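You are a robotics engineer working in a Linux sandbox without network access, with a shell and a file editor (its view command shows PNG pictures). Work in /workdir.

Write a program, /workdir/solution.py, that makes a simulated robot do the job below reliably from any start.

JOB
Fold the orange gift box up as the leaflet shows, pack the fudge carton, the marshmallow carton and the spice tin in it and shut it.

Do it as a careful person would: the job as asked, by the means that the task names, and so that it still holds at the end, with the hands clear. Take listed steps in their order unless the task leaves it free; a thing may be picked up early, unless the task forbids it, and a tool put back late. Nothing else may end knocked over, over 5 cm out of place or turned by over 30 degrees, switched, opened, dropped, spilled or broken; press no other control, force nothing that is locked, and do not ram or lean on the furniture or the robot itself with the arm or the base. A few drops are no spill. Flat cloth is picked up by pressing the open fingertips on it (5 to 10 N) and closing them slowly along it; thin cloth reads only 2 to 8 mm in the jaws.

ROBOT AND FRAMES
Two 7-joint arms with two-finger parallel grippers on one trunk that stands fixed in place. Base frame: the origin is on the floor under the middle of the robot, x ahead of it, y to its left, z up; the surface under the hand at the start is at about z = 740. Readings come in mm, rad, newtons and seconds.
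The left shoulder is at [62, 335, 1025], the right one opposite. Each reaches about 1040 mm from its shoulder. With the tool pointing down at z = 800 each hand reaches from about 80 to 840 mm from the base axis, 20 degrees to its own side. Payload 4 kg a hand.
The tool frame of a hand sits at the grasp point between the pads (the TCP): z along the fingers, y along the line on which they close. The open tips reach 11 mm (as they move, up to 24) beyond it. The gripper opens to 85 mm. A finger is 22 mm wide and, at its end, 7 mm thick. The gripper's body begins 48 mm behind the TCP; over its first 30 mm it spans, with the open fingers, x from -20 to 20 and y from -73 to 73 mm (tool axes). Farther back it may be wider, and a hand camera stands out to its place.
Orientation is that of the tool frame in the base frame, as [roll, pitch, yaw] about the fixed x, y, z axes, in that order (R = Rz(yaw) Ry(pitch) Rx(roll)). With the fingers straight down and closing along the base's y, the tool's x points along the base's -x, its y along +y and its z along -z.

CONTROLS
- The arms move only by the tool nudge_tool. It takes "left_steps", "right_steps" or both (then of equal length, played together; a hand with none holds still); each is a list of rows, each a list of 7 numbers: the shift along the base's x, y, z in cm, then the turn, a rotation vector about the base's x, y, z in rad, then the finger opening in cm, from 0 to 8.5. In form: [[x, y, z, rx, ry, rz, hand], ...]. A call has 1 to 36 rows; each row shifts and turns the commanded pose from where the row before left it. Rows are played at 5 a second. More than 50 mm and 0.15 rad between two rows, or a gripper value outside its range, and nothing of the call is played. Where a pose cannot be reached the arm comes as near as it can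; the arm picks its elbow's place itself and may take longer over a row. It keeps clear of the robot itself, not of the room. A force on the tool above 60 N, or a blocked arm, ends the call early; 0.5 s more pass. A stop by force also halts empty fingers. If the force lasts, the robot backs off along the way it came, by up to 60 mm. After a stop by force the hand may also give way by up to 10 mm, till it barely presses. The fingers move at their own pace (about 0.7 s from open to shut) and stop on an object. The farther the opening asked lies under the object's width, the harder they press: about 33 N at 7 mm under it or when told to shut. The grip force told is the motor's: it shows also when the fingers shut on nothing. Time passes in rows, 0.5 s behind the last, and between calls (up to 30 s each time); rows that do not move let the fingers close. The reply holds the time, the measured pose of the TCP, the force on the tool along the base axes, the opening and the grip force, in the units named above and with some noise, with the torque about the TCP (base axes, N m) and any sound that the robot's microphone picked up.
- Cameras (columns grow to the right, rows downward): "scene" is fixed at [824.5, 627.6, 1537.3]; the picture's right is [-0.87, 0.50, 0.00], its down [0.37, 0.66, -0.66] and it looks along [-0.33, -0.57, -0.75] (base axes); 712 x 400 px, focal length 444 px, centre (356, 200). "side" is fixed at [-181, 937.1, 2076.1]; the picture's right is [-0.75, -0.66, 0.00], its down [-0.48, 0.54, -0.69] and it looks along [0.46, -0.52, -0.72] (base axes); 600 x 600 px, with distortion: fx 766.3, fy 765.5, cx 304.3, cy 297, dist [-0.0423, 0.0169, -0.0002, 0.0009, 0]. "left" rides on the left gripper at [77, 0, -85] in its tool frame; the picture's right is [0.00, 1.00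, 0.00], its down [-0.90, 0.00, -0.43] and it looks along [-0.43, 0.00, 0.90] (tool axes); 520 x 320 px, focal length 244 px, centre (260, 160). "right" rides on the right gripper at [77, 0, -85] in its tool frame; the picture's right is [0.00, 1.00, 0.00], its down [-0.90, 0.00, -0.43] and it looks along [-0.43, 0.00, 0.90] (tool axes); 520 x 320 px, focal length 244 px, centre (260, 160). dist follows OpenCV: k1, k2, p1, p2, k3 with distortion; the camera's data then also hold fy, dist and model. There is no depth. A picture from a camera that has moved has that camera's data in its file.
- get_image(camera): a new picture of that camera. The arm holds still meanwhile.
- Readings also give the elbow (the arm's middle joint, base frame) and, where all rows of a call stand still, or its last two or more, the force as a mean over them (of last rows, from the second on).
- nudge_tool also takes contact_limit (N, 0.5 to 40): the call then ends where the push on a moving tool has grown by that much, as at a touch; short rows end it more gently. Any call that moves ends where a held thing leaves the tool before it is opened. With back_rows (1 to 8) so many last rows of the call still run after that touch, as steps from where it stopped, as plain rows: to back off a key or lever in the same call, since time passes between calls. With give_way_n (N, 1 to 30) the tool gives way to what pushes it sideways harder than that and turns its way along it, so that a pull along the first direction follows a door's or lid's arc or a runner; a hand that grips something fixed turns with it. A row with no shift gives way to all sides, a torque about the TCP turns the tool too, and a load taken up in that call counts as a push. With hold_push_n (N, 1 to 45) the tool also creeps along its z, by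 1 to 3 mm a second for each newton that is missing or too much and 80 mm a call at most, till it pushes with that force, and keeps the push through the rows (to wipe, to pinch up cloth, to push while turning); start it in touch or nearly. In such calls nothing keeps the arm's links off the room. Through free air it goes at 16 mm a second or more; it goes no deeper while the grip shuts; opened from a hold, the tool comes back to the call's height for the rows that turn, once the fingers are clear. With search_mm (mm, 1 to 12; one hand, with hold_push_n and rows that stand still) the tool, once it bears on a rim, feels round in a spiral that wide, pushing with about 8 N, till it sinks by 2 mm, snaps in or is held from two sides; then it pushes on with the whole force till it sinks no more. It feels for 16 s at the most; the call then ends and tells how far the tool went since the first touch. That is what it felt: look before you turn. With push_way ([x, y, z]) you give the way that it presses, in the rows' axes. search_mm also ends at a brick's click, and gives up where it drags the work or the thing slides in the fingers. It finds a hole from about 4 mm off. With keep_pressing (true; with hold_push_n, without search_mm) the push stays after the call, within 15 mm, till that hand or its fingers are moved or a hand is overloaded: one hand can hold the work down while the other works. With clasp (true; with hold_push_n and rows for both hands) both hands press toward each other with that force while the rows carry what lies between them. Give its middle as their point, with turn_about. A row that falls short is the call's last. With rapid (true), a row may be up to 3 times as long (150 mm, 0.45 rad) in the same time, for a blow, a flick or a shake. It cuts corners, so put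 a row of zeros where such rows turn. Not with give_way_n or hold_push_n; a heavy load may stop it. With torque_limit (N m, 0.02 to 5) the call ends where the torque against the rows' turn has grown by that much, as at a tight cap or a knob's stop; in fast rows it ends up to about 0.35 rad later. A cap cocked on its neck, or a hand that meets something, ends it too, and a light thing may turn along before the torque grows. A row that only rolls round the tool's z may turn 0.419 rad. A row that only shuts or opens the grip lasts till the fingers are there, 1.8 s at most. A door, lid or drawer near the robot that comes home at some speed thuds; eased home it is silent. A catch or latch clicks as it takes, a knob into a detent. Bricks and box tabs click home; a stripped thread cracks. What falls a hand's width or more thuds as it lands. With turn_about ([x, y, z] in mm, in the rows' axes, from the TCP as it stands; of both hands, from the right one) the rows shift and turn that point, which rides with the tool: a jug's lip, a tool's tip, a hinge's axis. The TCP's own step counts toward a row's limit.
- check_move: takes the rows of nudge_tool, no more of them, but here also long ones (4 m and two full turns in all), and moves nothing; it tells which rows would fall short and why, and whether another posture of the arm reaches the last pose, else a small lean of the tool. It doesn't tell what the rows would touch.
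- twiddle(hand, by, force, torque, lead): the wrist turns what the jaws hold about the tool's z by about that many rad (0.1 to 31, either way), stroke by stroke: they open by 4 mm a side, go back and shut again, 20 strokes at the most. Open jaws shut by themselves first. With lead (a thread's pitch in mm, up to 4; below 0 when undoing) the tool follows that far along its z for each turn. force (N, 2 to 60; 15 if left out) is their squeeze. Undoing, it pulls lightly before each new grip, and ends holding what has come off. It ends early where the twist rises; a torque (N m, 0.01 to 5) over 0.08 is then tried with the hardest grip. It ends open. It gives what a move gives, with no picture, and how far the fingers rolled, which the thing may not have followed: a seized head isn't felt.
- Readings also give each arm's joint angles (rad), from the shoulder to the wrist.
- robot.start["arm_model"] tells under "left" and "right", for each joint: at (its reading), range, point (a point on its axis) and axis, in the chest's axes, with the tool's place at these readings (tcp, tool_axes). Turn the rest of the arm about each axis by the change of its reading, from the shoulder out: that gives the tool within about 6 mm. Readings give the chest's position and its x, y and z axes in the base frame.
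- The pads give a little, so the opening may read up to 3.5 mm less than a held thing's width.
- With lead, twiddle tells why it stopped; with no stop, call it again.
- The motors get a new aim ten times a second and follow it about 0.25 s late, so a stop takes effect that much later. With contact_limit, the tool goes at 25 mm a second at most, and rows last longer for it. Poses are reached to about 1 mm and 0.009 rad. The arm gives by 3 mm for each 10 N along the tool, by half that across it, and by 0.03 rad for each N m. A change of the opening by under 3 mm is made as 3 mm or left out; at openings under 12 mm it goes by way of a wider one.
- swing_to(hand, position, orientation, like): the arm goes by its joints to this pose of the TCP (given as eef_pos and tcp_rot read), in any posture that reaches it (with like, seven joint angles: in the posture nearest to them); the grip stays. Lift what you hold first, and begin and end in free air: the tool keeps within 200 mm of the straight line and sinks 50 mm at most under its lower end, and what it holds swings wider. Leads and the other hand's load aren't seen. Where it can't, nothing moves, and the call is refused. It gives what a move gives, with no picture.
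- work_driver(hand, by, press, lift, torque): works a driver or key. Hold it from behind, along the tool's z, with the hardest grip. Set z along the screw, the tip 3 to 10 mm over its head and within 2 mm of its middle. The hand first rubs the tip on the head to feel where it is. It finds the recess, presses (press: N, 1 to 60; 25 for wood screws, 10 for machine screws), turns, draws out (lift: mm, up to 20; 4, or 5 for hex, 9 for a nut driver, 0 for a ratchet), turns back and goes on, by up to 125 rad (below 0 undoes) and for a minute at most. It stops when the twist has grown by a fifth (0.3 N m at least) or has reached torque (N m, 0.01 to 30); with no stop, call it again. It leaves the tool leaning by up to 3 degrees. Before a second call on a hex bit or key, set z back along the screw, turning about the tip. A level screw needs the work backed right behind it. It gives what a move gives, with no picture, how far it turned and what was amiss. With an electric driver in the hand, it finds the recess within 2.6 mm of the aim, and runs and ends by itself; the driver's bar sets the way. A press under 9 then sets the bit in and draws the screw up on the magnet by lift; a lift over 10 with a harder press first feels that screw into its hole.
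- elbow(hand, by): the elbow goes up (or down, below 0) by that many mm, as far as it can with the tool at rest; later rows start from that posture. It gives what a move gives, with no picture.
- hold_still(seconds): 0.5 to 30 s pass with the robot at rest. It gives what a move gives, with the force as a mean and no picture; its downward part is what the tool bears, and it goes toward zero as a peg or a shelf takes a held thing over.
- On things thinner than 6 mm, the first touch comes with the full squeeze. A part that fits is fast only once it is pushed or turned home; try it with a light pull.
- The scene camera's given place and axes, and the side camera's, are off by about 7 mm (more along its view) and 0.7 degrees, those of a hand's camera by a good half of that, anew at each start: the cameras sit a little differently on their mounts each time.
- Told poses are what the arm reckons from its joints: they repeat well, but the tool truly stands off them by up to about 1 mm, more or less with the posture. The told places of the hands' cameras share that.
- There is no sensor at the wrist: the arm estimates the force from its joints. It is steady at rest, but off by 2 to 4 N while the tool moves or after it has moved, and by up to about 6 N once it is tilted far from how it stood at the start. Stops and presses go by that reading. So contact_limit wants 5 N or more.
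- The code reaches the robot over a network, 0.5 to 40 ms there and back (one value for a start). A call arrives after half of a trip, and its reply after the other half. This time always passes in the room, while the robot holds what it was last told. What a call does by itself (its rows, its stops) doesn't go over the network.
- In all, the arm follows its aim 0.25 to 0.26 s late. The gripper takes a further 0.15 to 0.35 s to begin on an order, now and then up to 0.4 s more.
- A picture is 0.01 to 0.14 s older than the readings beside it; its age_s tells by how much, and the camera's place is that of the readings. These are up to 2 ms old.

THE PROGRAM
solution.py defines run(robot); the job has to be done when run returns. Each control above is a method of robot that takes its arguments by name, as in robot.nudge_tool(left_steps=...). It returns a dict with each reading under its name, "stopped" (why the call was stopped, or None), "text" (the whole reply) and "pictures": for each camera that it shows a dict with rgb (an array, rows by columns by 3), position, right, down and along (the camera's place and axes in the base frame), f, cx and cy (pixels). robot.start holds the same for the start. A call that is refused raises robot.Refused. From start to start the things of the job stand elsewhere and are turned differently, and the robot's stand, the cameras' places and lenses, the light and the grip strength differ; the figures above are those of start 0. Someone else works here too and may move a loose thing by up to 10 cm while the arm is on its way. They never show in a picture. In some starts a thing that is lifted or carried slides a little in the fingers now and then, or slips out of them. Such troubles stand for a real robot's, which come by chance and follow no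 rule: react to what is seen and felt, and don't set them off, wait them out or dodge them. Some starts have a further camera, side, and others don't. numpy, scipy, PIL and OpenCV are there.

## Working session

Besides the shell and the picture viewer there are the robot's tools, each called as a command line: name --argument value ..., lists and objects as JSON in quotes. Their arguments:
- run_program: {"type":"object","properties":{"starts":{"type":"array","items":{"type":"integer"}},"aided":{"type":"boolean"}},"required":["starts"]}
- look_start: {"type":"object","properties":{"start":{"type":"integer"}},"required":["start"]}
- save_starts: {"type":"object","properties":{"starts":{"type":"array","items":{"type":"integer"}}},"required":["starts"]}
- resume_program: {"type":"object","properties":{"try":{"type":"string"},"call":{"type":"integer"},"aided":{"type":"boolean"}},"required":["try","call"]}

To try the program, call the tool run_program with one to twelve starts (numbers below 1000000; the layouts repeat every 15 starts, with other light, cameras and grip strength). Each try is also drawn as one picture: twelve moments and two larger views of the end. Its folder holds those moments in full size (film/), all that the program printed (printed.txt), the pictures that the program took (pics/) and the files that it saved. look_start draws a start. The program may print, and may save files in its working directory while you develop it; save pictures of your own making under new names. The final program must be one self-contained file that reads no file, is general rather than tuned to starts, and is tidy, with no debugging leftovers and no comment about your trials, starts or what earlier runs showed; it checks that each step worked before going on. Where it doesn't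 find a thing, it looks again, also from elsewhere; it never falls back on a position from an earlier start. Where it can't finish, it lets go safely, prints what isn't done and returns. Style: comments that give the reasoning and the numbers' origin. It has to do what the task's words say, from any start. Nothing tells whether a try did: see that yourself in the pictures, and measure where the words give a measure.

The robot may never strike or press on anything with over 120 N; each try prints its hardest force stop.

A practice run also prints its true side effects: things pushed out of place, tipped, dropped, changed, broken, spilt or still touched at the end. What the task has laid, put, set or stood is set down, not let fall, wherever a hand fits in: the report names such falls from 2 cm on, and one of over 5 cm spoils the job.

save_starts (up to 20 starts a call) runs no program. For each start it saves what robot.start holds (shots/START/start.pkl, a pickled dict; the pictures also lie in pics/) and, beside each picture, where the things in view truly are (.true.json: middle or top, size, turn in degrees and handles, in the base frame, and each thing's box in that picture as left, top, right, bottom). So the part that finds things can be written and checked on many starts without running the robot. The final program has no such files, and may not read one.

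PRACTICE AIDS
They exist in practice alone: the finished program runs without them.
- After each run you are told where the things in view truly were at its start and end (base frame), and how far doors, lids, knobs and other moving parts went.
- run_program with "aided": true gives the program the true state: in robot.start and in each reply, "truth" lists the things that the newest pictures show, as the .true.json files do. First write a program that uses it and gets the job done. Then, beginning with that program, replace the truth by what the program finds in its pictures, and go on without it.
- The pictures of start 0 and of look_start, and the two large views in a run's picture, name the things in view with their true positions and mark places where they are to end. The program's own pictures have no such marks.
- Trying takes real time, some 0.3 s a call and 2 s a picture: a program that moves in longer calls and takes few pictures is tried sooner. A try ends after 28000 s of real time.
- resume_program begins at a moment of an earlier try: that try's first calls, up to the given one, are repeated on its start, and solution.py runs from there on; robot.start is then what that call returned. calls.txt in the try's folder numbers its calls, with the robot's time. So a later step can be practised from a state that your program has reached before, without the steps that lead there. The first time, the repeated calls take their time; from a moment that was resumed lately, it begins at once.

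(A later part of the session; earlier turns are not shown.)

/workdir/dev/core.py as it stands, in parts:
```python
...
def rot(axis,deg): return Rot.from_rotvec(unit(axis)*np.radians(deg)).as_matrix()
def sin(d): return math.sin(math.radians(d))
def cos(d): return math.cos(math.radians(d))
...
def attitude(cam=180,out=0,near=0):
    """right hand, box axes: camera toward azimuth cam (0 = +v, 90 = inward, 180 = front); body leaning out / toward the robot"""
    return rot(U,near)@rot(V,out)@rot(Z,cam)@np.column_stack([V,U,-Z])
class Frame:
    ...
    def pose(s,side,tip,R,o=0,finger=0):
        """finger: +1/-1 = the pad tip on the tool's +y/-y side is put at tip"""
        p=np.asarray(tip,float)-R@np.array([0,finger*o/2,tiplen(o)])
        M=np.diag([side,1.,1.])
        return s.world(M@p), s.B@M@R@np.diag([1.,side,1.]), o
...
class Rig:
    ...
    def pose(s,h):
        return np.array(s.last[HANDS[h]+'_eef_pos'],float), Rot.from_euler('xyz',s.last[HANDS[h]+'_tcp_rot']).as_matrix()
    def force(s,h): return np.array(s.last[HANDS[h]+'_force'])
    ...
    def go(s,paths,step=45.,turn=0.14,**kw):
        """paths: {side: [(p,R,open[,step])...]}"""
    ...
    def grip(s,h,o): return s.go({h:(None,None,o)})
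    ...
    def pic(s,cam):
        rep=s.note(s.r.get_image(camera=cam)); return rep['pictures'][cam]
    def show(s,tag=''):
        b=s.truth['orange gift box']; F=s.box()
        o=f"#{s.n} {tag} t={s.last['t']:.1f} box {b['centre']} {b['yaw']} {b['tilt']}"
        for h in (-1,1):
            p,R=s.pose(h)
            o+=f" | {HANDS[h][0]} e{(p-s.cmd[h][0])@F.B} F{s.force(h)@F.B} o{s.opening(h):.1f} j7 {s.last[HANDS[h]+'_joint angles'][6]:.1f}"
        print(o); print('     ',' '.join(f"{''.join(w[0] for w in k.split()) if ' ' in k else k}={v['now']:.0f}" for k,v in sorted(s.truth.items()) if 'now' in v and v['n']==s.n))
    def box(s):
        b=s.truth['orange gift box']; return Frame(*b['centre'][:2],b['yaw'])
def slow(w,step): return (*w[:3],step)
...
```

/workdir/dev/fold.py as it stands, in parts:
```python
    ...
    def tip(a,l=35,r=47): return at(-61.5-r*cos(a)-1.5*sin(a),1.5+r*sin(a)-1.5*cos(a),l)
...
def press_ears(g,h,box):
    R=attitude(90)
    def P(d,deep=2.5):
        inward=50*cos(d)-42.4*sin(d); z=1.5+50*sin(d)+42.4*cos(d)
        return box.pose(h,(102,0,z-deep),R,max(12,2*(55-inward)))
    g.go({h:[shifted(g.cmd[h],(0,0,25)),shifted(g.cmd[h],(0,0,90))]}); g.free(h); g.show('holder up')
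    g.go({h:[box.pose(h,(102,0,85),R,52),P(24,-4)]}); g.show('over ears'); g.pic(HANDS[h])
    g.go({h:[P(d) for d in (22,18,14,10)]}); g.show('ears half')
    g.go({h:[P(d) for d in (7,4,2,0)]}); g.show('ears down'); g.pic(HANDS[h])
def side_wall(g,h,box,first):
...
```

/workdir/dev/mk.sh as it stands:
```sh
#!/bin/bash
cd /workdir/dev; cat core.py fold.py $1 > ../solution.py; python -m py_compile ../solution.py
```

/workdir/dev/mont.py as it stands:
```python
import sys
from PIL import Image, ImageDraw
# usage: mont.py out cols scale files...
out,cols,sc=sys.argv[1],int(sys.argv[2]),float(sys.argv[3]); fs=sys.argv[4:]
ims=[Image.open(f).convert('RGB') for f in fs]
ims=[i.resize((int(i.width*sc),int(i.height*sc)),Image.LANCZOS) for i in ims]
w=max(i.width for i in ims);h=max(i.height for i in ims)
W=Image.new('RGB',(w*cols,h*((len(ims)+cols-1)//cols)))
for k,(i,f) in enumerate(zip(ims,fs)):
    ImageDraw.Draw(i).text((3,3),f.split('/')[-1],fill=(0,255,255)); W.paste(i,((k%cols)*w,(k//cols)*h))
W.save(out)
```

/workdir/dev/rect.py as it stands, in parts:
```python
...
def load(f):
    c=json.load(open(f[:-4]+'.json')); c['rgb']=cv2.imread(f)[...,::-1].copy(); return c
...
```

View /tmp/m.png

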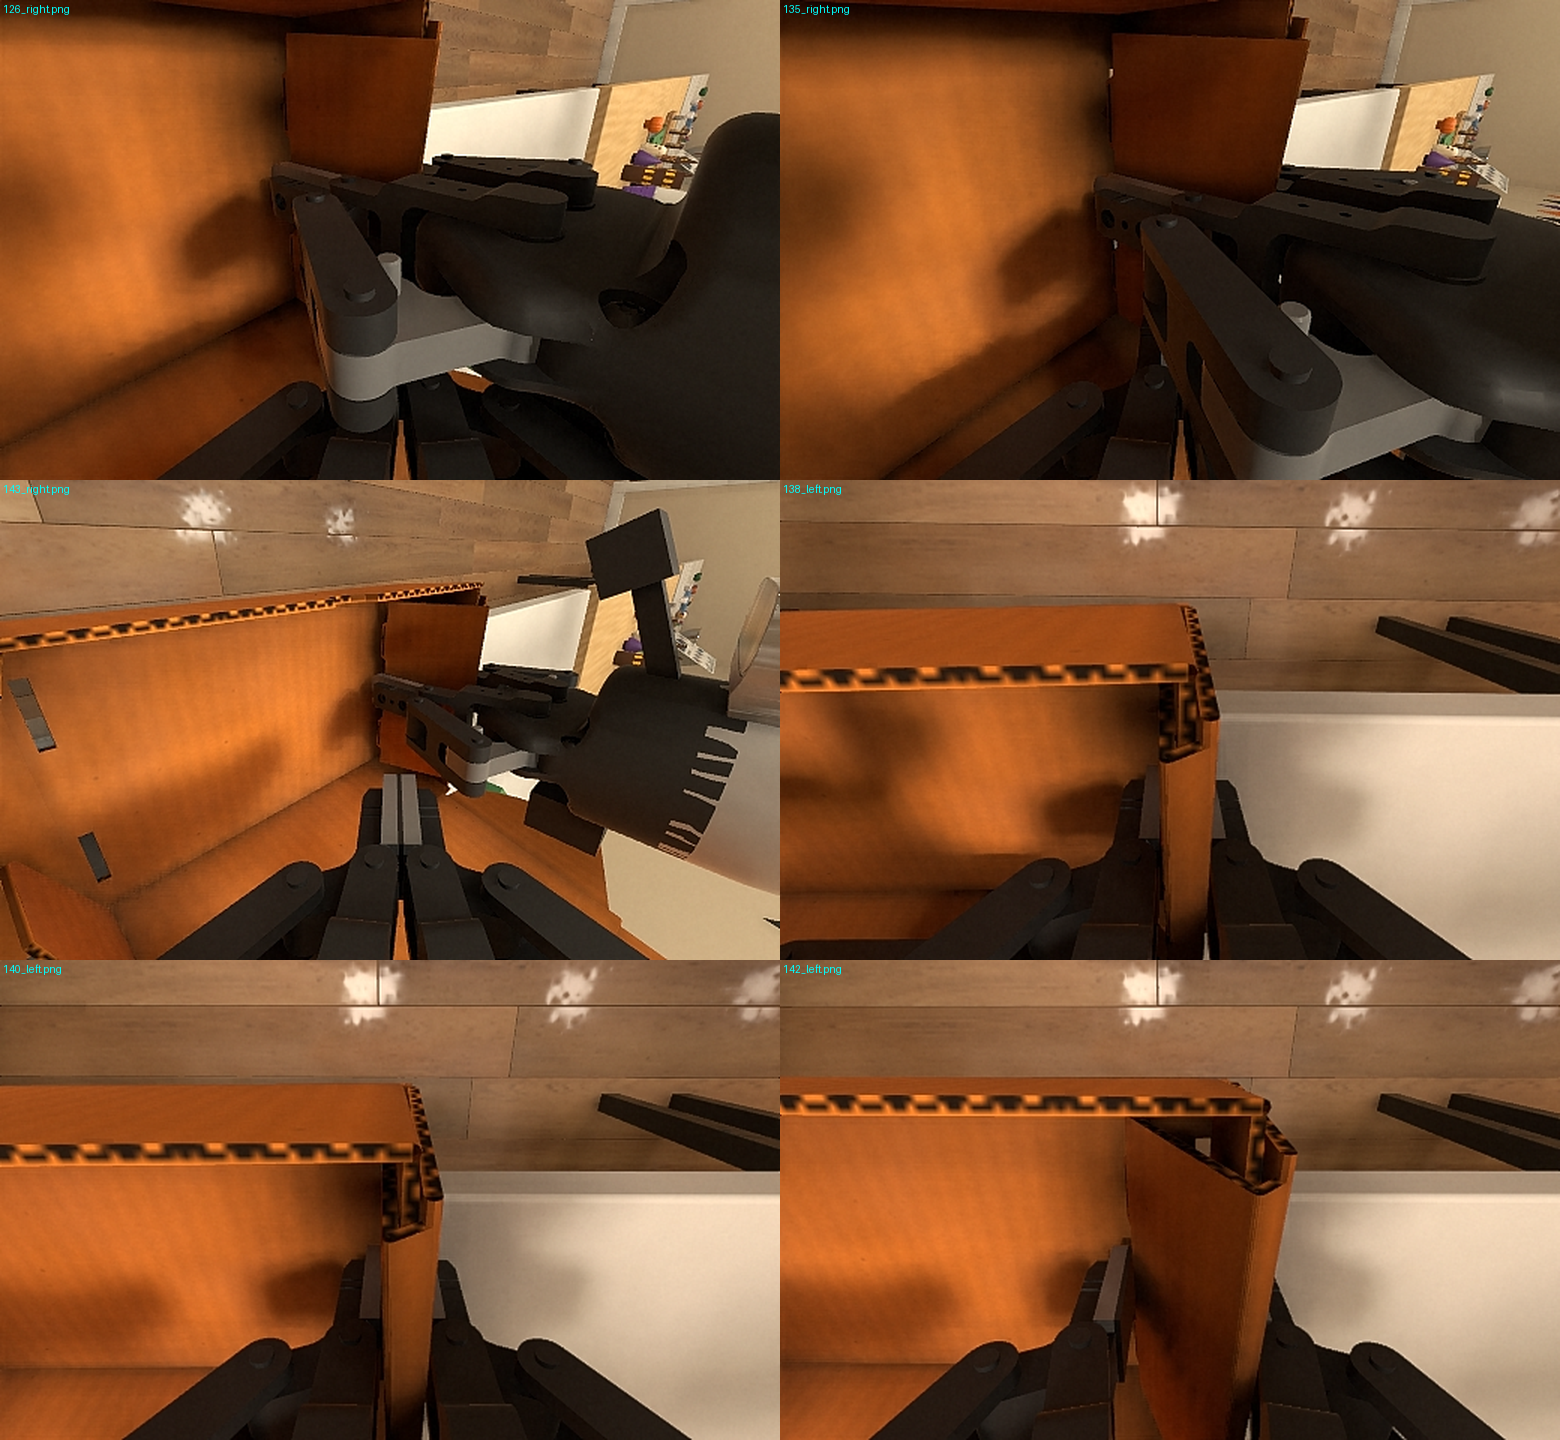

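```bash
cd /workdir; cat >> dev/core.py <<'E'
def offset(g,h,e): g.cmd[h][0]=g.cmd[h][0]-rot(Z,-90)@np.array(e,float)
E
cat > dev/m3.py <<'E'
def run(robot):
    g=Rig(robot); box=Frame(462,-26,-90); offset(g,-1,(1,.8,2.2)); g.pic('left'); g.show('resumed')
    def S(t): g.pic('left'); g.pic('side'); g.show(t)
    h=1; R=attitude(90)
    def E(d,deep):
        inward=50*cos(d)-42.4*sin(d); z=1.5+50*sin(d)+42.4*cos(d)
        return box.pose(h,(102,0,z-deep),R,max(12,2*(55-inward)))
    g.go({h:[box.pose(h,(102,0,85),R,52),E(24,-4)]})
    g.go({h:[E(d,2.5+(22-d)*.3) for d in (22,18,14,10,7,4,2,0)]}); S('ears down')
    g.go({h:E(0,14)}); S('ears down more'); g.pic('right')
    h=-1
    def P(tip,out,o,v=0): return box.pose(h,(tip[0],v,tip[1]),attitude(180,out),o,inner)
    inner=1 if attitude(180)[0,1]<0 else -1
    def two(a,b):
        d=np.subtract(a,b); return P(a,math.degrees(math.atan2(d[1],-d[0])),float(np.hypot(*d)))
    g.go({h:[two((66,54),(100,38)),two((68,47),(100,35))]}); S('side d')
    g.go({h:[two((72,39),(100,32)),two((78,32),(100,28))]}); S('side e')
    g.go({h:[two((86,25),(100,25))]}); S('side f')
    g.go({h:[box.pose(h,(95,0,20),attitude(180),0)]}); S('side g')
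    g.grip(h,14); S('14')
    g.grip(h,30); S('30')
E
dev/mk.sh m3.py
```

```text
(no output)
```

resume_program --try "runs/018_start4" --call 69 --aided true

```text
start 4: the program ran to its end; ended at 171 s after 27 calls; force stops 0; side effects: gift box right front ear is still touched; gift box right back ear is still touched; gift box left inner is still touched; gift box right dust is still touched; picture: runs/020_start4/film.png
truly, at the start (base frame, mm): orange gift box middle [591.0, -22.0, 741.0], turned -95.0 degrees; fudge carton middle [772.0, 188.0, 755.0], turned 84.0 degrees; orange gift box inside top [595.0, -22.0, 743.0], turned -95.0 degrees; marshmallow carton middle [680.0, 263.0, 756.0], turned -137.0 degrees; spice tin middle [566.0, -516.0, 756.0], turned 52.0 degrees; orange gift box right inner wall middle [576.0, -213.0, 741.0], turned to 0.0 degrees (shut 90.0, open 0.0); orange gift box right front ear middle [492.0, -136.0, 741.0], turned to -0.0 degrees (shut 90.0, open 0.0); orange gift box right wall top middle [578.0, -181.0, 741.0], turned to 0.0 degrees (shut 90.0, open 0.0); orange gift box right outer wall middle [581.0, -149.0, 741.0], turned to 0.0 degrees (shut 90.0, open 0.0); orange gift box right back ear middle [670.0, -151.0, 741.0], turned to 0.0 degrees (shut 90.0, open 0.0); orange gift box left front ear middle [512.0, 107.0, 741.0], turned to -0.0 degrees (shut 90.0, open 0.0); orange gift box front wall middle [501.0, -14.0, 741.0], turned to 0.0 degrees (shut 90.0, open 0.0); orange gift box left inner wall middle [607.0, 169.0, 741.0], turned to 0.0 degrees (shut 90.0, open 0.0); orange gift box left wall top middle [604.0, 138.0, 741.0], turned to 0.0 degrees (shut 90.0, open 0.0);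 orange gift box left outer wall middle [602.0, 105.0, 741.0], turned to 0.0 degrees (shut 90.0, open 0.0); orange gift box back wall middle [682.0, -29.0, 741.0], turned to -0.0 degrees (shut 90.0, open 0.0)
truly, at the end (base frame, mm): orange gift box middle [462.0, -26.0, 742.0], turned -90.0 degrees; fudge carton middle [772.0, 188.0, 755.0], turned 84.0 degrees; orange gift box inside top [466.0, -26.0, 743.0], turned -90.0 degrees; marshmallow carton middle [680.0, 263.0, 756.0], turned -137.0 degrees; spice tin middle [566.0, -516.0, 756.0], turned 52.0 degrees; orange gift box left inner wall middle [462.0, 59.0, 777.0], turned to 115.8 degrees (shut 90.0, open 0.0); orange gift box left outer wall middle [462.0, 72.0, 771.0], turned to 89.9 degrees (shut 90.0, open 0.0); orange gift box left wall top middle [462.0, 69.0, 802.0], turned to 48.9 degrees (shut 90.0, open 0.0); orange gift box left front ear middle [429.0, 69.0, 769.0], turned to 89.6 degrees (shut 90.0, open 0.0); orange gift box right back ear middle [496.0, -127.0, 768.0], turned to 76.7 degrees (shut 90.0, open 0.0); orange gift box right front ear middle [428.0, -127.0, 768.0], turned to 78.3 degrees (shut 90.0, open 0.0); orange gift box right outer wall middle [462.0, -154.0, 742.0], turned to 0.2 degrees (shut 90.0, open 0.0); orange gift box right lid wing middle [527.0, -135.0, 861.0], turned to 1.7 degrees (shut 90.0, open 0.0); orange gift box right wall top middle [462.0, -186.0, 742.0], turned to 0.2 degrees (shut 90.0, open 0.0); orange gift box left lid wing middle [528.0, 82.0, 861.0], turned to -1.5 degrees (shut 90.0, open 0.0); orange gift box right inner wall middle [462.0, -218.0, 742.0], turned to -0.0 degrees (shut 90.0, open 0.0)
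truly, parts that move: orange gift box right inner wall turns from 90 (shut) to 0 (open) degrees: 0 at the start, 0 to 0 on the way, -0 at the end; orange gift box right front ear turns from 90 (shut) to 0 (open) degrees: -0 at the start, -0 to 78.3 on the way, 78.3 at the end; orange gift box right wall top turns from 90 (shut) to 0 (open) degrees: 0 at the start, 0 to 0.3 on the way, 0.2 at the end; orange gift box right outer wall turns from 90 (shut) to 0 (open) degrees: 0 at the start, 0 to 0.7 on the way, 0.2 at the end; orange gift box right back ear turns from 90 (shut) to 0 (open) degrees: 0 at the start, 0 to 76.7 on the way, 76.7 at the end; orange gift box left front ear turns from 90 (shut) to 0 (open) degrees: -0 at the start, -0 to 110.1 on the way, 89.6 at the end; orange gift box front wall turns from 90 (shut) to 0 (open) degrees: 0 at the start, 0 to 72.5 on the way, 70.4 at the end; orange gift box left inner wall turns from 90 (shut) to 0 (open) degrees: 0 at the start, 0 to 124.7 on the way, 115.8 at the end
#1 resumed t=156.2 box [462.0, -26.0, 741.0] -90.0 0 | l e[1.  0.8 2.2] F[-2.4  0.6  6.3] o41.5 j7 2.1 | r e[0. 0. 0.] F[-0.4  1.8 -1.4] o0.0 j7 2.0
      bw=68 fw=70 lbe=106 lfe=106 liw=57 llw=0 low=96 lwt=33 lid=0 rbe=76 rfe=78
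#5 ears down t=162.1 box [462.0, -26.0, 741.0] -90.0 0 | l e[0.5 1.1 0.7] F[-1.   1.7  3.1] o41.5 j7 2.1 | r e[-0.5  0.5  5.9] F[0.1 0.2 8.6] o13.2 j7 0.8
      lbe=90 lfe=90 liw=55 llw=0 low=90 lwt=42 rbe=76 rfe=78 rlw=2 row=1 rwt=0
#8 ears down more t=162.9 box [462.0, -26.0, 741.0] -90.0 0 | l e[0.5 1.  0.7] F[-0.7  1.9  3.3] o41.5 j7 2.1 | r e[-0.7  1.6 10.3] F[ 0.3 -0.  15.5] o13.5 j7 0.8
      lbe=90 lfe=90 liw=55 llw=-2 low=90 lwt=42 rbe=76 rfe=78 rlw=2 row=0 rwt=0
#12 side d t=164.4 box [462.0, -26.0, 741.0] -90.0 0 | l e[1.3 0.5 2.8] F[0.5 1.7 5.5] o34.8 j7 2.0 | r e[-0.8  1.5 10.5] F[-0.  -0.1 16.2] o13.5 j7 0.8
      lbe=90 lfe=90 liw=75 llw=-2 low=90 lwt=44 rbe=77 rfe=78 rlw=2 row=0 rwt=0
#15 side e t=166.3 box [462.0, -26.0, 741.0] -90.0 0 | l e[ 1.1 -0.   1.3] F[-1.2 -0.8  4.7] o20.8 j7 1.9 | r e[-0.9  1.5 10.5] F[-0.2  0.1 16. ] o13.5 j7 0.8
      lbe=90 lfe=90 liw=108 llw=-2 low=90 lwt=49 rbe=77 rfe=78 rlw=2 row=0 rwt=0
#18 side f t=167.2 box [462.0, -26.0, 741.0] -90.0 0 | l e[1.5 0.5 1.9] F[0.1 0.3 2.7] o14.0 j7 1.9 | r e[-0.9  1.5 10.5] F[-0.5 -0.1 15.9] o13.5 j7 0.8
      lbe=90 lfe=90 liw=122 llw=-2 low=90 lwt=49 rbe=77 rfe=78 rlw=2 row=0 rwt=0
#21 side g t=168.5 box [462.0, -26.0, 741.0] -90.0 0 | l e[1.2 0.5 1.6] F[1.1 0.8 5. ] o9.2 j7 1.9 | r e[-1.   1.5 10.5] F[-0.2 -0.2 16.1] o13.5 j7 0.8
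      lbe=90 lfe=90 liw=125 llw=-2 low=91 lwt=54 rbe=77 rfe=78 rlw=2 row=0 rwt=0
#24 14 t=169.7 box [462.0, -26.0, 741.0] -90.0 0 | l e[1.3 0.5 0.7] F[0.2 0.2 3.1] o14.0 j7 1.9 | r e[-1.   1.5 10.5] F[-0.3  0.  16.3] o13.5 j7 0.8
      lbe=90 lfe=90 liw=121 llw=-2 low=90 lwt=54 rbe=77 rfe=78 rlw=2 row=0 rwt=0
#27 30 t=170.8 box [462.0, -26.0, 742.0] -90.0 0 | l e[0.6 0.1 0.9] F[0.1 0.3 2.7] o30.0 j7 1.9 | r e[-1.   1.5 10.5] F[-0.2  0.  16.1] o13.5 j7 0.8
      lbe=90 lfe=90 liw=116 llw=-2 low=90 lwt=49 rbe=77 rfe=78 rlw=2 row=0 rwt=0
```

```bash
cd /workdir; cat runs/020_start4/printed.txt
```

```text
#1 resumed t=156.2 box [462.0, -26.0, 741.0] -90.0 0 | l e[1.  0.8 2.2] F[-2.4  0.6  6.3] o41.5 j7 2.1 | r e[0. 0. 0.] F[-0.4  1.8 -1.4] o0.0 j7 2.0
      bw=68 fw=70 lbe=106 lfe=106 liw=57 llw=0 low=96 lwt=33 lid=0 rbe=76 rfe=78
#5 ears down t=162.1 box [462.0, -26.0, 741.0] -90.0 0 | l e[0.5 1.1 0.7] F[-1.   1.7  3.1] o41.5 j7 2.1 | r e[-0.5  0.5  5.9] F[0.1 0.2 8.6] o13.2 j7 0.8
      lbe=90 lfe=90 liw=55 llw=0 low=90 lwt=42 rbe=76 rfe=78 rlw=2 row=1 rwt=0
#8 ears down more t=162.9 box [462.0, -26.0, 741.0] -90.0 0 | l e[0.5 1.  0.7] F[-0.7  1.9  3.3] o41.5 j7 2.1 | r e[-0.7  1.6 10.3] F[ 0.3 -0.  15.5] o13.5 j7 0.8
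      lbe=90 lfe=90 liw=55 llw=-2 low=90 lwt=42 rbe=76 rfe=78 rlw=2 row=0 rwt=0
#12 side d t=164.4 box [462.0, -26.0, 741.0] -90.0 0 | l e[1.3 0.5 2.8] F[0.5 1.7 5.5] o34.8 j7 2.0 | r e[-0.8  1.5 10.5] F[-0.  -0.1 16.2] o13.5 j7 0.8
      lbe=90 lfe=90 liw=75 llw=-2 low=90 lwt=44 rbe=77 rfe=78 rlw=2 row=0 rwt=0
#15 side e t=166.3 box [462.0, -26.0, 741.0] -90.0 0 | l e[ 1.1 -0.   1.3] F[-1.2 -0.8  4.7] o20.8 j7 1.9 | r e[-0.9  1.5 10.5] F[-0.2  0.1 16. ] o13.5 j7 0.8
      lbe=90 lfe=90 liw=108 llw=-2 low=90 lwt=49 rbe=77 rfe=78 rlw=2 row=0 rwt=0
#18 side f t=167.2 box [462.0, -26.0, 741.0] -90.0 0 | l e[1.5 0.5 1.9] F[0.1 0.3 2.7] o14.0 j7 1.9 | r e[-0.9  1.5 10.5] F[-0.5 -0.1 15.9] o13.5 j7 0.8
      lbe=90 lfe=90 liw=122 llw=-2 low=90 lwt=49 rbe=77 rfe=78 rlw=2 row=0 rwt=0
#21 side g t=168.5 box [462.0, -26.0, 741.0] -90.0 0 | l e[1.2 0.5 1.6] F[1.1 0.8 5. ] o9.2 j7 1.9 | r e[-1.   1.5 10.5] F[-0.2 -0.2 16.1] o13.5 j7 0.8
      lbe=90 lfe=90 liw=125 llw=-2 low=91 lwt=54 rbe=77 rfe=78 rlw=2 row=0 rwt=0
#24 14 t=169.7 box [462.0, -26.0, 741.0] -90.0 0 | l e[1.3 0.5 0.7] F[0.2 0.2 3.1] o14.0 j7 1.9 | r e[-1.   1.5 10.5] F[-0.3  0.  16.3] o13.5 j7 0.8
      lbe=90 lfe=90 liw=121 llw=-2 low=90 lwt=54 rbe=77 rfe=78 rlw=2 row=0 rwt=0
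#27 30 t=170.8 box [462.0, -26.0, 742.0] -90.0 0 | l e[0.6 0.1 0.9] F[0.1 0.3 2.7] o30.0 j7 1.9 | r e[-1.   1.5 10.5] F[-0.2  0.  16.1] o13.5 j7 0.8
      lbe=90 lfe=90 liw=116 llw=-2 low=90 lwt=49 rbe=77 rfe=78 rlw=2 row=0 rwt=0
```

```bash
cd /workdir; grep -n "" runs/020_start4/calls.txt | tail -12; cat > dev/m3.py <<'E'
def run(robot):
    g=Rig(robot); box=Frame(462,-26,-90); offset(g,-1,(1.3,.5,.7)); offset(g,1,(-1,1.5,10.5)); g.pic('left'); g.show('resumed')
    def S(t): g.pic('left'); g.show(t)
    h=-1
    P=lambda v,z,l,o=13: box.pose(h,(95,v,z),attitude(180,0,l),o)
    g.go({h:[P(10,28,20),P(25,28,40)]}); S('leaned')
    for z in (24,20,16,12,8,4):
        g.go({h:slow(P(25,z,40),2)}); S('z %d'%z)
        if np.linalg.norm(g.force(h))>30: break
    g.grip(h,0); S('shut')
    g.grip(h,30); S('30')
E
dev/mk.sh m3.py
```

```text
85:85 167.2 s nudge_tool
86:86 167.2 s get_image
87:87 167.3 s get_image
88:88 168.5 s nudge_tool
89:89 168.5 s get_image
90:90 168.5 s get_image
91:91 169.7 s nudge_tool
92:92 169.7 s get_image
93:93 169.7 s get_image
94:94 170.8 s nudge_tool
95:95 170.8 s get_image
96:96 170.8 s get_image
```

resume_program --try "runs/020_start4" --call 93 --aided true

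```text
start 4: the program ran to its end; ended at 183 s after 19 calls; force stops 0; side effects: gift box right front ear is still touched; gift box right back ear is still touched; gift box left roll is still touched; gift box left inner is still touched; gift box right dust is still touched; picture: runs/021_start4/film.png
truly, at the start (base frame, mm): orange gift box middle [591.0, -22.0, 741.0], turned -95.0 degrees; fudge carton middle [772.0, 188.0, 755.0], turned 84.0 degrees; orange gift box inside top [595.0, -22.0, 743.0], turned -95.0 degrees; marshmallow carton middle [680.0, 263.0, 756.0], turned -137.0 degrees; spice tin middle [566.0, -516.0, 756.0], turned 52.0 degrees; orange gift box right inner wall middle [576.0, -213.0, 741.0], turned to 0.0 degrees (shut 90.0, open 0.0); orange gift box right front ear middle [492.0, -136.0, 741.0], turned to -0.0 degrees (shut 90.0, open 0.0); orange gift box right wall top middle [578.0, -181.0, 741.0], turned to 0.0 degrees (shut 90.0, open 0.0); orange gift box right outer wall middle [581.0, -149.0, 741.0], turned to 0.0 degrees (shut 90.0, open 0.0); orange gift box right back ear middle [670.0, -151.0, 741.0], turned to 0.0 degrees (shut 90.0, open 0.0); orange gift box left front ear middle [512.0, 107.0, 741.0], turned to -0.0 degrees (shut 90.0, open 0.0); orange gift box front wall middle [501.0, -14.0, 741.0], turned to 0.0 degrees (shut 90.0, open 0.0); orange gift box left inner wall middle [607.0, 169.0, 741.0], turned to 0.0 degrees (shut 90.0, open 0.0); orange gift box left wall top middle [604.0, 138.0, 741.0], turned to 0.0 degrees (shut 90.0, open 0.0); orange gift box left outer wall middle [602.0, 105.0, 741.0], turned to 0.0 degrees (shut 90.0, open 0.0); orange gift box back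 wall middle [682.0, -29.0, 741.0], turned to -0.0 degrees (shut 90.0, open 0.0)
truly, at the end (base frame, mm): orange gift box middle [471.0, -23.0, 741.0], turned -92.0 degrees; fudge carton middle [772.0, 188.0, 755.0], turned 84.0 degrees; orange gift box inside top [475.0, -23.0, 743.0], turned -92.0 degrees; marshmallow carton middle [680.0, 263.0, 756.0], turned -137.0 degrees; spice tin middle [566.0, -516.0, 756.0], turned 52.0 degrees; orange gift box left outer wall middle [476.0, 75.0, 771.0], turned to 90.4 degrees (shut 90.0, open 0.0); orange gift box left wall top middle [475.0, 72.0, 802.0], turned to 54.5 degrees (shut 90.0, open 0.0); orange gift box left front ear middle [442.0, 73.0, 769.0], turned to 90.0 degrees (shut 90.0, open 0.0); orange gift box right front ear middle [432.0, -124.0, 769.0], turned to 73.3 degrees (shut 90.0, open 0.0); orange gift box right back ear middle [501.0, -127.0, 769.0], turned to 74.4 degrees (shut 90.0, open 0.0); orange gift box right outer wall middle [466.0, -150.0, 742.0], turned to 0.8 degrees (shut 90.0, open 0.0); orange gift box right wall top middle [464.0, -183.0, 742.0], turned to 0.2 degrees (shut 90.0, open 0.0); orange gift box right lid wing middle [528.0, -134.0, 861.0], turned to 4.5 degrees (shut 90.0, open 0.0); orange gift box right inner wall middle [463.0, -215.0, 743.0], turned to -0.0 degrees (shut 90.0, open 0.0); orange gift box left lid wing middle [539.0, 83.0, 861.0], turned to -1.4 degrees (shut 90.0, open 0.0); orange gift box front wall middle [411.0, -20.0, 770.0], turned to 91.4 degrees (shut 90.0, open 0.0)
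truly, parts that move: orange gift box right inner wall turns from 90 (shut) to 0 (open) degrees: 0 at the start, 0 to 0 on the way, -0 at the end; orange gift box right front ear turns from 90 (shut) to 0 (open) degrees: -0 at the start, -0 to 78.3 on the way, 73.3 at the end; orange gift box right wall top turns from 90 (shut) to 0 (open) degrees: 0 at the start, 0 to 0.2 on the way, 0.2 at the end; orange gift box right outer wall turns from 90 (shut) to 0 (open) degrees: 0 at the start, 0 to 1.9 on the way, 0.8 at the end; orange gift box right back ear turns from 90 (shut) to 0 (open) degrees: 0 at the start, 0 to 76.7 on the way, 74.4 at the end; orange gift box left front ear turns from 90 (shut) to 0 (open) degrees: -0 at the start, -0 to 106.2 on the way, 90 at the end; orange gift box front wall turns from 90 (shut) to 0 (open) degrees: 0 at the start, 0 to 91.5 on the way, 91.4 at the end; orange gift box left inner wall turns from 90 (shut) to 0 (open) degrees: 0 at the start, 0 to 124.7 on the way, 113.4 at the end
] o14.0 j7 1.9 | r e[-1.   1.5 10.5] F[-0.2  0.  16.2] o13.5 j7 0.8
      lbe=90 lfe=90 liw=121 llw=-2 low=90 lwt=54 rbe=77 rfe=78 rlw=2 row=0 rwt=0
#3 leaned t=171.9 box [470.0, -22.0, 744.0] -94.0 1 | l e[-0.   0.6  1.5] F[-2.4  0.   2.3] o14.5 j7 0.4 | r e[-1.3  1.9  9.7] F[-0.4  0.5 14.9] o13.5 j7 0.8
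      lbe=90 lfe=90 liw=123 llw=-2 low=90 lwt=49 rbe=74 rfe=74 rlw=2 row=2 rwt=0
#5 z 24 t=173.6 box [470.0, -23.0, 742.0] -94.0 0 | l e[0.9 0.3 1.4] F[-3.3  0.8  3.9] o17.2 j7 0.4 | r e[-1.8  1.9  9.8] F[-0.8  0.5 15. ] o13.5 j7 0.8
      lbe=90 lfe=90 liw=121 llw=-1 low=90 lwt=48 rbe=74 rfe=75 rlw=2 row=1 rwt=0
#7 z 20 t=174.5 box [470.0, -23.0, 741.0] -94.0 0 | l e[-0.8  0.6  4. ] F[-5.1 -0.9  9.6] o14.5 j7 0.4 | r e[-2.3  1.8 10. ] F[-1.1  0.6 15.1] o13.5 j7 0.8
      lbe=90 lfe=90 liw=124 llw=-1 low=90 lwt=49 rbe=74 rfe=75 rlw=2 row=1 rwt=0
#9 z 16 t=175.5 box [470.0, -23.0, 741.0] -94.0 0 | l e[-0.8  1.4  5.1] F[-5.1 -0.1 11.8] o13.5 j7 0.4 | r e[-2.3  1.8 10. ] F[-1.   0.3 15.1] o13.5 j7 0.8
      lbe=90 lfe=90 liw=124 low=90 lwt=50 rbe=74 rfe=75 riw=-0 rlw=2 row=1 rwt=0
#11 z 12 t=176.4 box [470.0, -23.0, 741.0] -94.0 0 | l e[-0.9  1.3  8.6] F[-6.  -0.9 19.5] o13.5 j7 0.4 | r e[-2.2  1.7 10. ] F[-1.   0.6 14.9] o13.5 j7 0.8
      lbe=90 lfe=90 liw=124 low=90 lwt=51 rbe=74 rfe=75 riw=-0 rlw=2 row=1 rwt=0
  TEXT ['stopped in row 2 (left hand): the held thing left the tool; the commanded pose is now the measured one']
  STOPPED stopped in row 2 (left hand): the held thing left the tool; the commanded pose is now the measured one
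#13 z 8 t=178.1 box [470.0, -23.0, 741.0] -93.0 0 | l e[0. 0. 0.] F[-3.1  0.9  4.3] o12.8 j7 0.4 | r e[-1.7  1.4 10.8] F[-0.4  1.2  1. ] o12.8 j7 0.8
      fw=92 lbe=90 lfe=90 liw=122 low=90 rbe=74 rfe=74 riw=-0 rlw=3 row=1 rwt=0
#15 z 4 t=179.8 box [470.0, -23.0, 741.0] -93.0 0 | l e[-1.   1.1 11. ] F[-7.8 -3.2 28.2] o13.2 j7 0.4 | r e[-1.7  1.2 10.9] F[-0.3  1.4  1.5] o12.8 j7 0.8
      fw=92 lbe=90 lfe=90 liw=119 low=90 rbe=74 rfe=74 riw=-0 rlw=3 row=1 rwt=0
#17 shut t=180.7 box [471.0, -23.0, 741.0] -93.0 0 | l e[-1.9  1.  10.8] F[-7.4 -3.5 29. ] o10.5 j7 0.4 | r e[-1.9  1.5 11.1] F[-0.8  1.5  1.7] o12.5 j7 0.8
      fw=92 lbe=90 lfe=90 liw=121 low=90 rbe=75 rfe=74 riw=-0 rlw=4 row=1 rwt=0
#19 30 t=182.7 box [471.0, -23.0, 741.0] -92.0 0 | l e[-2.2  0.9 11.7] F[-2.6  1.2  6. ] o30.5 j7 0.4 | r e[-1.8  1.8 11.2] F[-0.6  1.2  2.5] o12.8 j7 0.8
      lbe=90 lfe=90 liw=113 llw=-1 low=90 rbe=74 rfe=73 riw=-0 rlw=4 row=1 rwt=0
```

```bash
cd /workdir; python dev/mont.py /tmp/m.png 2 1.5 $(ls runs/021_start4/pics/*_left.png | sed -n '1p;2p;4p;6p;8p;10p')
```

```text
(no output)
```

View /tmp/m.png

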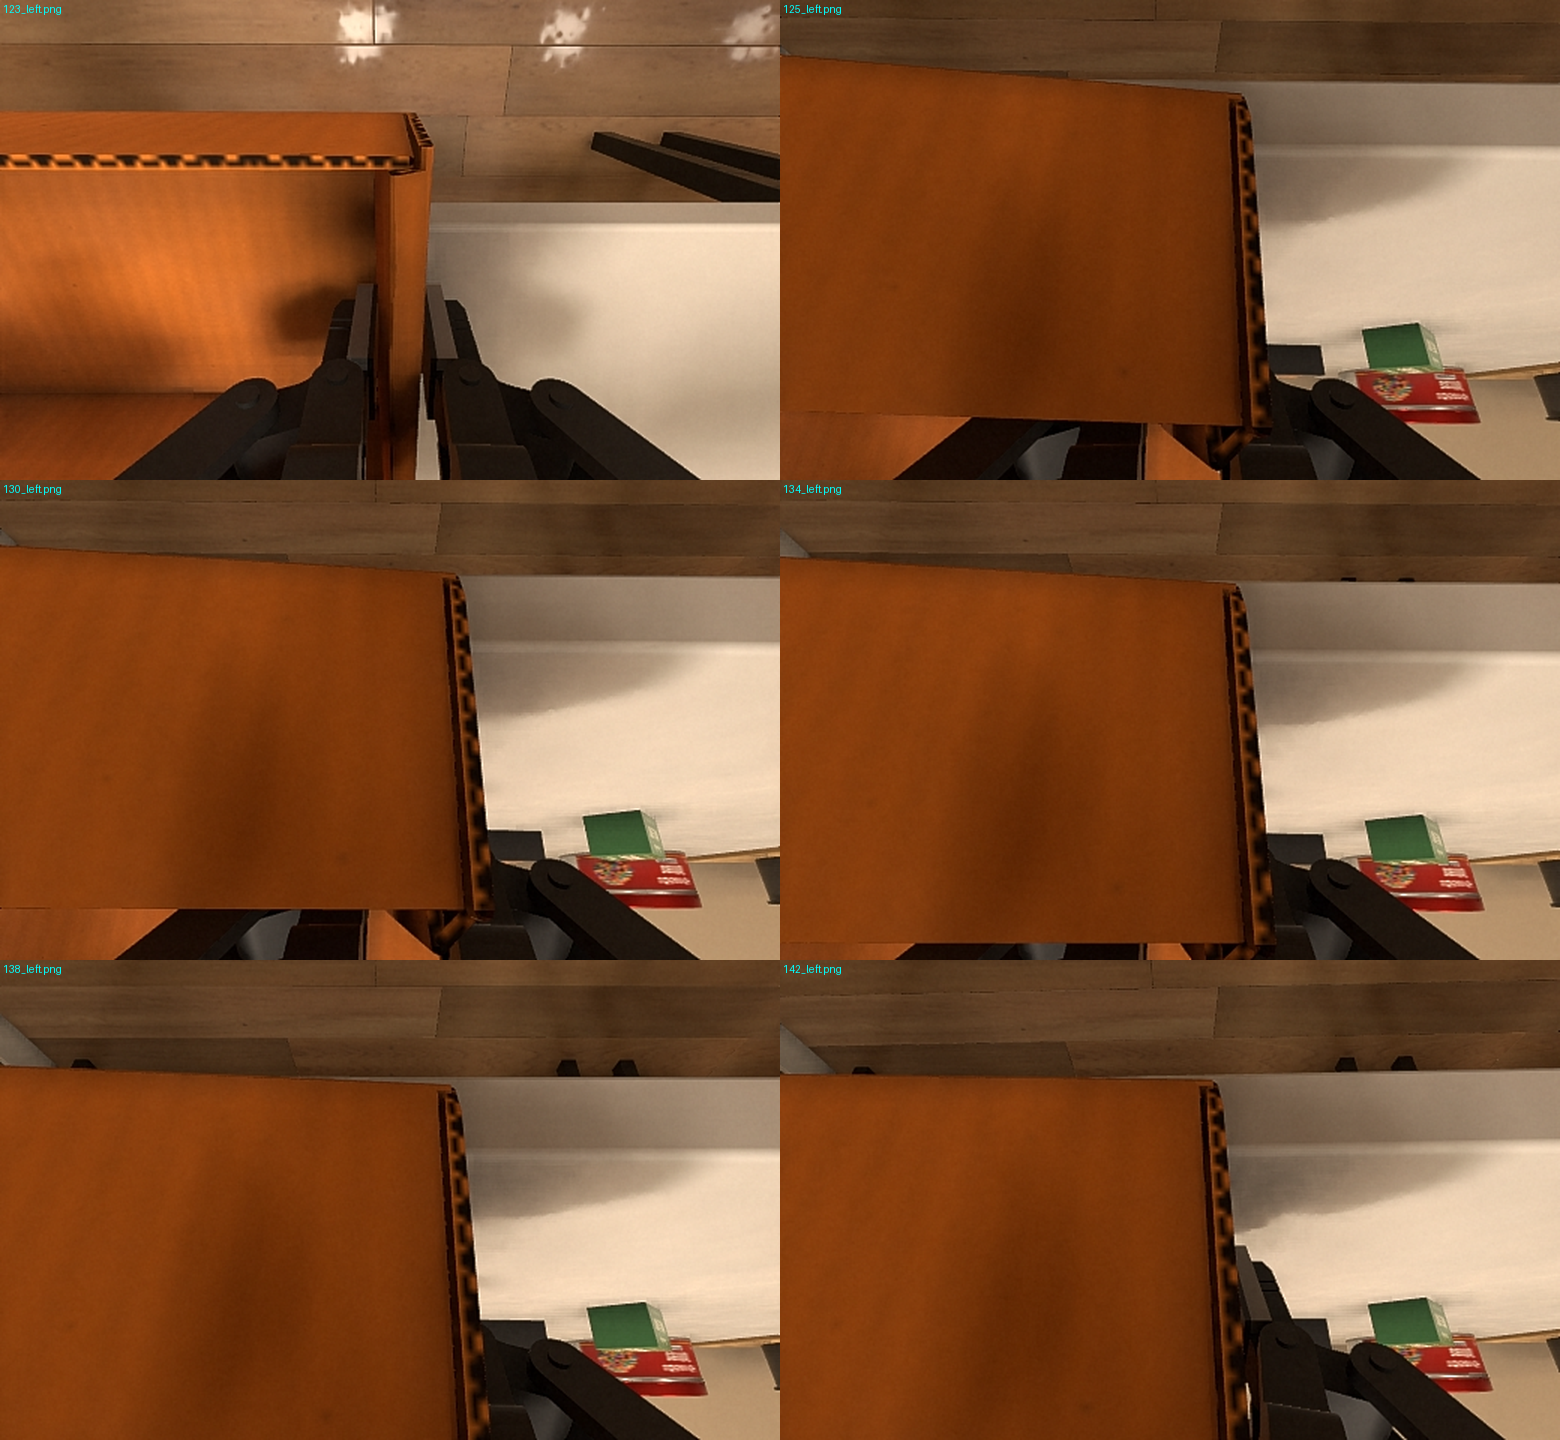

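```bash
cd /workdir; python - <<'E'
import json,glob
seen={}
for f in sorted(glob.glob('shots/*/pics/*.true.json'))[:40]:
    t=json.load(open(f)); t=t['things'] if isinstance(t,dict) else t
    for x in t:
        if x['name'] not in seen: seen[x['name']]=x
for k,x in seen.items(): print({a:b for a,b in x.items() if a not in('box',)})
from PIL import Image
W=Image.new('RGB',(1500,1000))
for i,(f,b) in enumerate([('runs/019_start4/pics/140_left.png',(235,75,310,225)),('runs/019_start4/pics/142_left.png',(225,70,360,205)),('runs/021_start4/pics/123_left.png',(230,65,305,215))]):
    a=Image.open(f).crop(b); s=500/a.width; W.paste(a.resize((500,int(a.height*s)),Image.BICUBIC),(500*i,0))
W.save('/tmp/m.png')
E
```

```text
{'name': 'orange gift box', 'centre': [525.0, 51.0, 741.0], 'size': [196.0, 123.0, 3.0], 'yaw': -100.0, 'tilt': 0, 'foot_top_z': [740.0, 743.0]}
{'name': 'fudge carton', 'centre': [605.0, 407.0, 755.0], 'size': [70.0, 42.0, 30.0], 'yaw': 167.0, 'tilt': 0, 'foot_top_z': [740.0, 770.0]}
{'name': 'orange gift box inside', 'top': [529.0, 50.0, 743.0], 'size': [152.0, 96.0], 'yaw': -100.0}
{'name': 'marshmallow carton', 'centre': [453.0, 354.0, 756.0], 'size': [60.0, 42.0, 32.0], 'yaw': -24.0, 'tilt': 0, 'foot_top_z': [740.0, 772.0]}
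{'name': 'spice tin', 'centre': [722.0, -229.0, 756.0], 'size': [49.0, 49.0, 32.0], 'yaw': -171.0, 'tilt': 0, 'foot_top_z': [740.0, 772.0]}
{'name': 'orange gift box left inner wall', 'centre': [559.0, 240.0, 741.0], 'handles': [[563.0, 260.0, 741.0]], 'moves': 'turns', 'axis': [0.98, -0.18, 0.0], 'pivot': [554.0, 212.0, 741.0], 'now': 0.0, 'shut_open': [90.0, 0.0]}
{'name': 'orange gift box left wall top', 'centre': [553.0, 208.0, 741.0], 'moves': 'turns', 'axis': [0.98, -0.18, 0.0], 'pivot': [553.0, 205.0, 741.0], 'now': 0.0, 'shut_open': [90.0, 0.0]}
{'name': 'orange gift box left front ear', 'centre': [459.0, 187.0, 741.0], 'handles': [[467.0, 208.0, 741.0]], 'moves': 'turns', 'axis': [0.98, -0.18, 0.0], 'pivot': [452.0, 161.0, 741.0], 'now': -0.0, 'shut_open': [90.0, 0.0]}
{'name': 'orange gift box left outer wall', 'centre': [548.0, 177.0, 741.0], 'moves': 'turns', 'axis': [0.98, -0.18, 0.0], 'pivot': [542.0, 148.0, 741.0], 'now': 0.0, 'shut_open': [90.0, 0.0]}
{'name': 'orange gift box right inner wall', 'centre': [490.0, -137.0, 741.0], 'handles': [[487.0, -158.0, 741.0]], 'moves': 'turns', 'axis': [-0.98, 0.18, 0.0], 'pivot': [495.0, -109.0, 741.0], 'now': 0.0, 'shut_open': [90.0, 0.0]}
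{'name': 'orange gift box right wall top', 'centre': [496.0, -106.0, 741.0], 'moves': 'turns', 'axis': [-0.98, 0.18, 0.0], 'pivot': [497.0, -103.0, 741.0], 'now': 0.0, 'shut_open': [90.0, 0.0]}
{'name': 'orange gift box right front ear', 'centre': [415.0, -53.0, 741.0], 'handles': [[415.0, -76.0, 741.0]], 'moves': 'turns', 'axis': [-0.98, 0.18, 0.0], 'pivot': [418.0, -26.0, 741.0], 'now': -0.0, 'shut_open': [90.0, 0.0]}
{'name': 'orange gift box right outer wall', 'centre': [502.0, -74.0, 741.0], 'moves': 'turns', 'axis': [-0.98, 0.18, 0.0], 'pivot': [507.0, -46.0, 741.0], 'now': 0.0, 'shut_open': [90.0, 0.0]}
{'name': 'orange gift box left back ear', 'centre': [634.0, 155.0, 741.0], 'handles': [[634.0, 178.0, 741.0]], 'moves': 'turns', 'axis': [0.98, -0.18, 0.0], 'pivot': [631.0, 128.0, 741.0], 'now': 0.0, 'shut_open': [90.0, 0.0]}
{'name': 'orange gift box right back ear', 'centre': [591.0, -85.0, 741.0], 'handles': [[583.0, -106.0, 741.0]], 'moves': 'turns', 'axis': [-0.98, 0.18, 0.0], 'pivot': [597.0, -59.0, 741.0], 'now': 0.0, 'shut_open': [90.0, 0.0]}
{'name': 'orange gift box front wall', 'centre': [436.0, 67.0, 741.0], 'moves': 'turns', 'axis': [0.18, 0.98, 0.0], 'pivot': [464.0, 62.0, 741.0], 'now': 0.0, 'shut_open': [90.0, 0.0]}
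{'name': 'orange gift box back wall', 'centre': [640.0, -83.0, 741.0], 'moves': 'turns', 'axis': [-0.42, -0.91, 0.0], 'pivot': [613.0, -71.0, 741.0], 'now': -0.0, 'shut_open': [90.0, 0.0]}
{'name': 'orange gift box right lid wing', 'centre': [677.0, -219.0, 741.0], 'handles': [[681.0, -243.0, 741.0]], 'moves': 'turns', 'axis': [-0.91, 0.42, 0.0], 'pivot': [683.0, -199.0, 741.0], 'now': 0.0, 'shut_open': [90.0, 0.0]}
{'name': 'orange gift box lid', 'centre': [721.0, -120.0, 741.0], 'moves': 'turns', 'axis': [-0.42, -0.91, 0.0], 'pivot': [666.0, -95.0, 741.0], 'now': -0.0, 'shut_open': [90.0, 0.0]}
{'name': 'orange gift box tuck flap', 'centre': [436.0, 120.0, 741.0], 'handles': [[430.0, 136.0, 741.0]], 'moves': 'turns', 'axis': [0.94, 0.35, 0.0], 'pivot': [445.0, 96.0, 741.0], 'now': -0.0, 'shut_open': [90.0, 0.0]}
{'name': 'orange gift box left lid wing', 'centre': [567.0, 331.0, 741.0], 'handles': [[568.0, 355.0, 741.0]], 'moves': 'turns', 'axis': [0.83, 0.56, 0.0], 'pivot': [577.0, 312.0, 741.0], 'now': 0.0, 'shut_open': [90.0, 0.0]}
```

View /tmp/m.png

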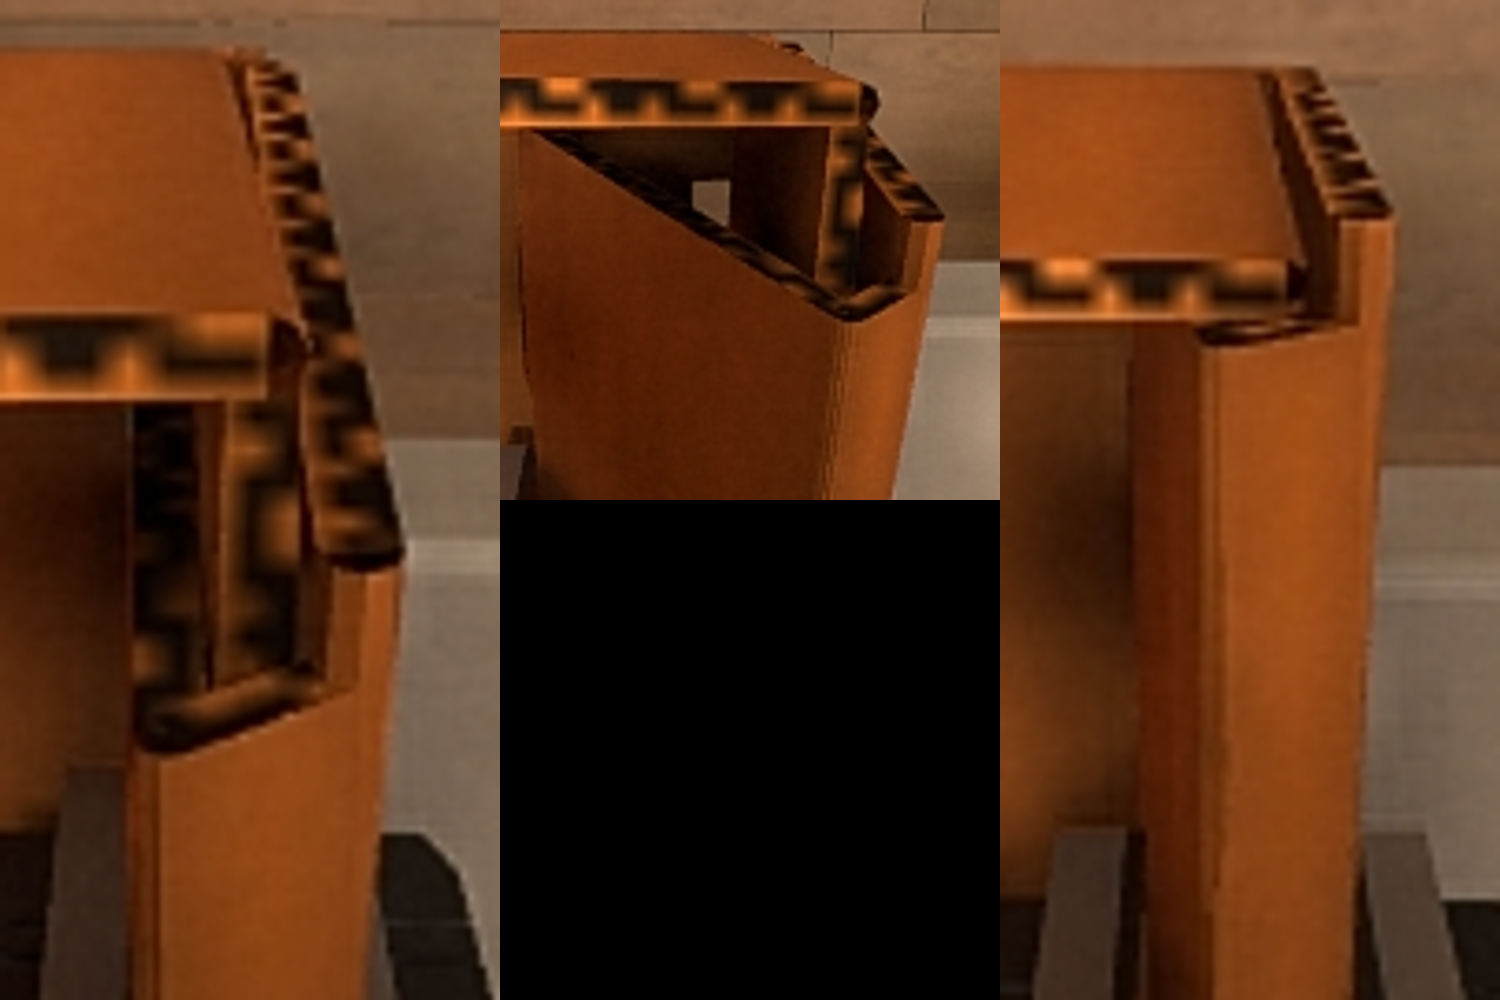

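```bash
cd /workdir; cat > dev/m3.py <<'E'
def run(robot):
    g=Rig(robot); box=Frame(462,-26,-90); offset(g,-1,(.6,.1,.9)); offset(g,1,(-1,1.5,10.5)); g.pic('left'); g.show('resumed')
    def S(t): g.pic('left'); g.show(t)
    h=-1
    def P(tip,out,o,v=0): return box.pose(h,(tip[0],v,tip[1]),attitude(180,out),o,inner)
    inner=1 if attitude(180)[0,1]<0 else -1
    def two(a,b):
        d=np.subtract(a,b); return P(a,math.degrees(math.atan2(d[1],-d[0])),float(np.hypot(*d)))
    g.go({h:[two((68,47),(100,35)),two((65,60),(100,39)),two((68,82),(100,45))]}); S('unrolled')
    g.go({h:[two((80,82),(100,45))]}); S('near hinge')
    for z,w in ((76,45),(70,43),(65,41),(60,39),(55,37),(50,35)):
        g.go({h:[two((82,z),(100,w))]}); S('z %d'%z)
        if np.linalg.norm(g.force(h))>35: break
E
dev/mk.sh m3.py
```

```text
(no output)
```

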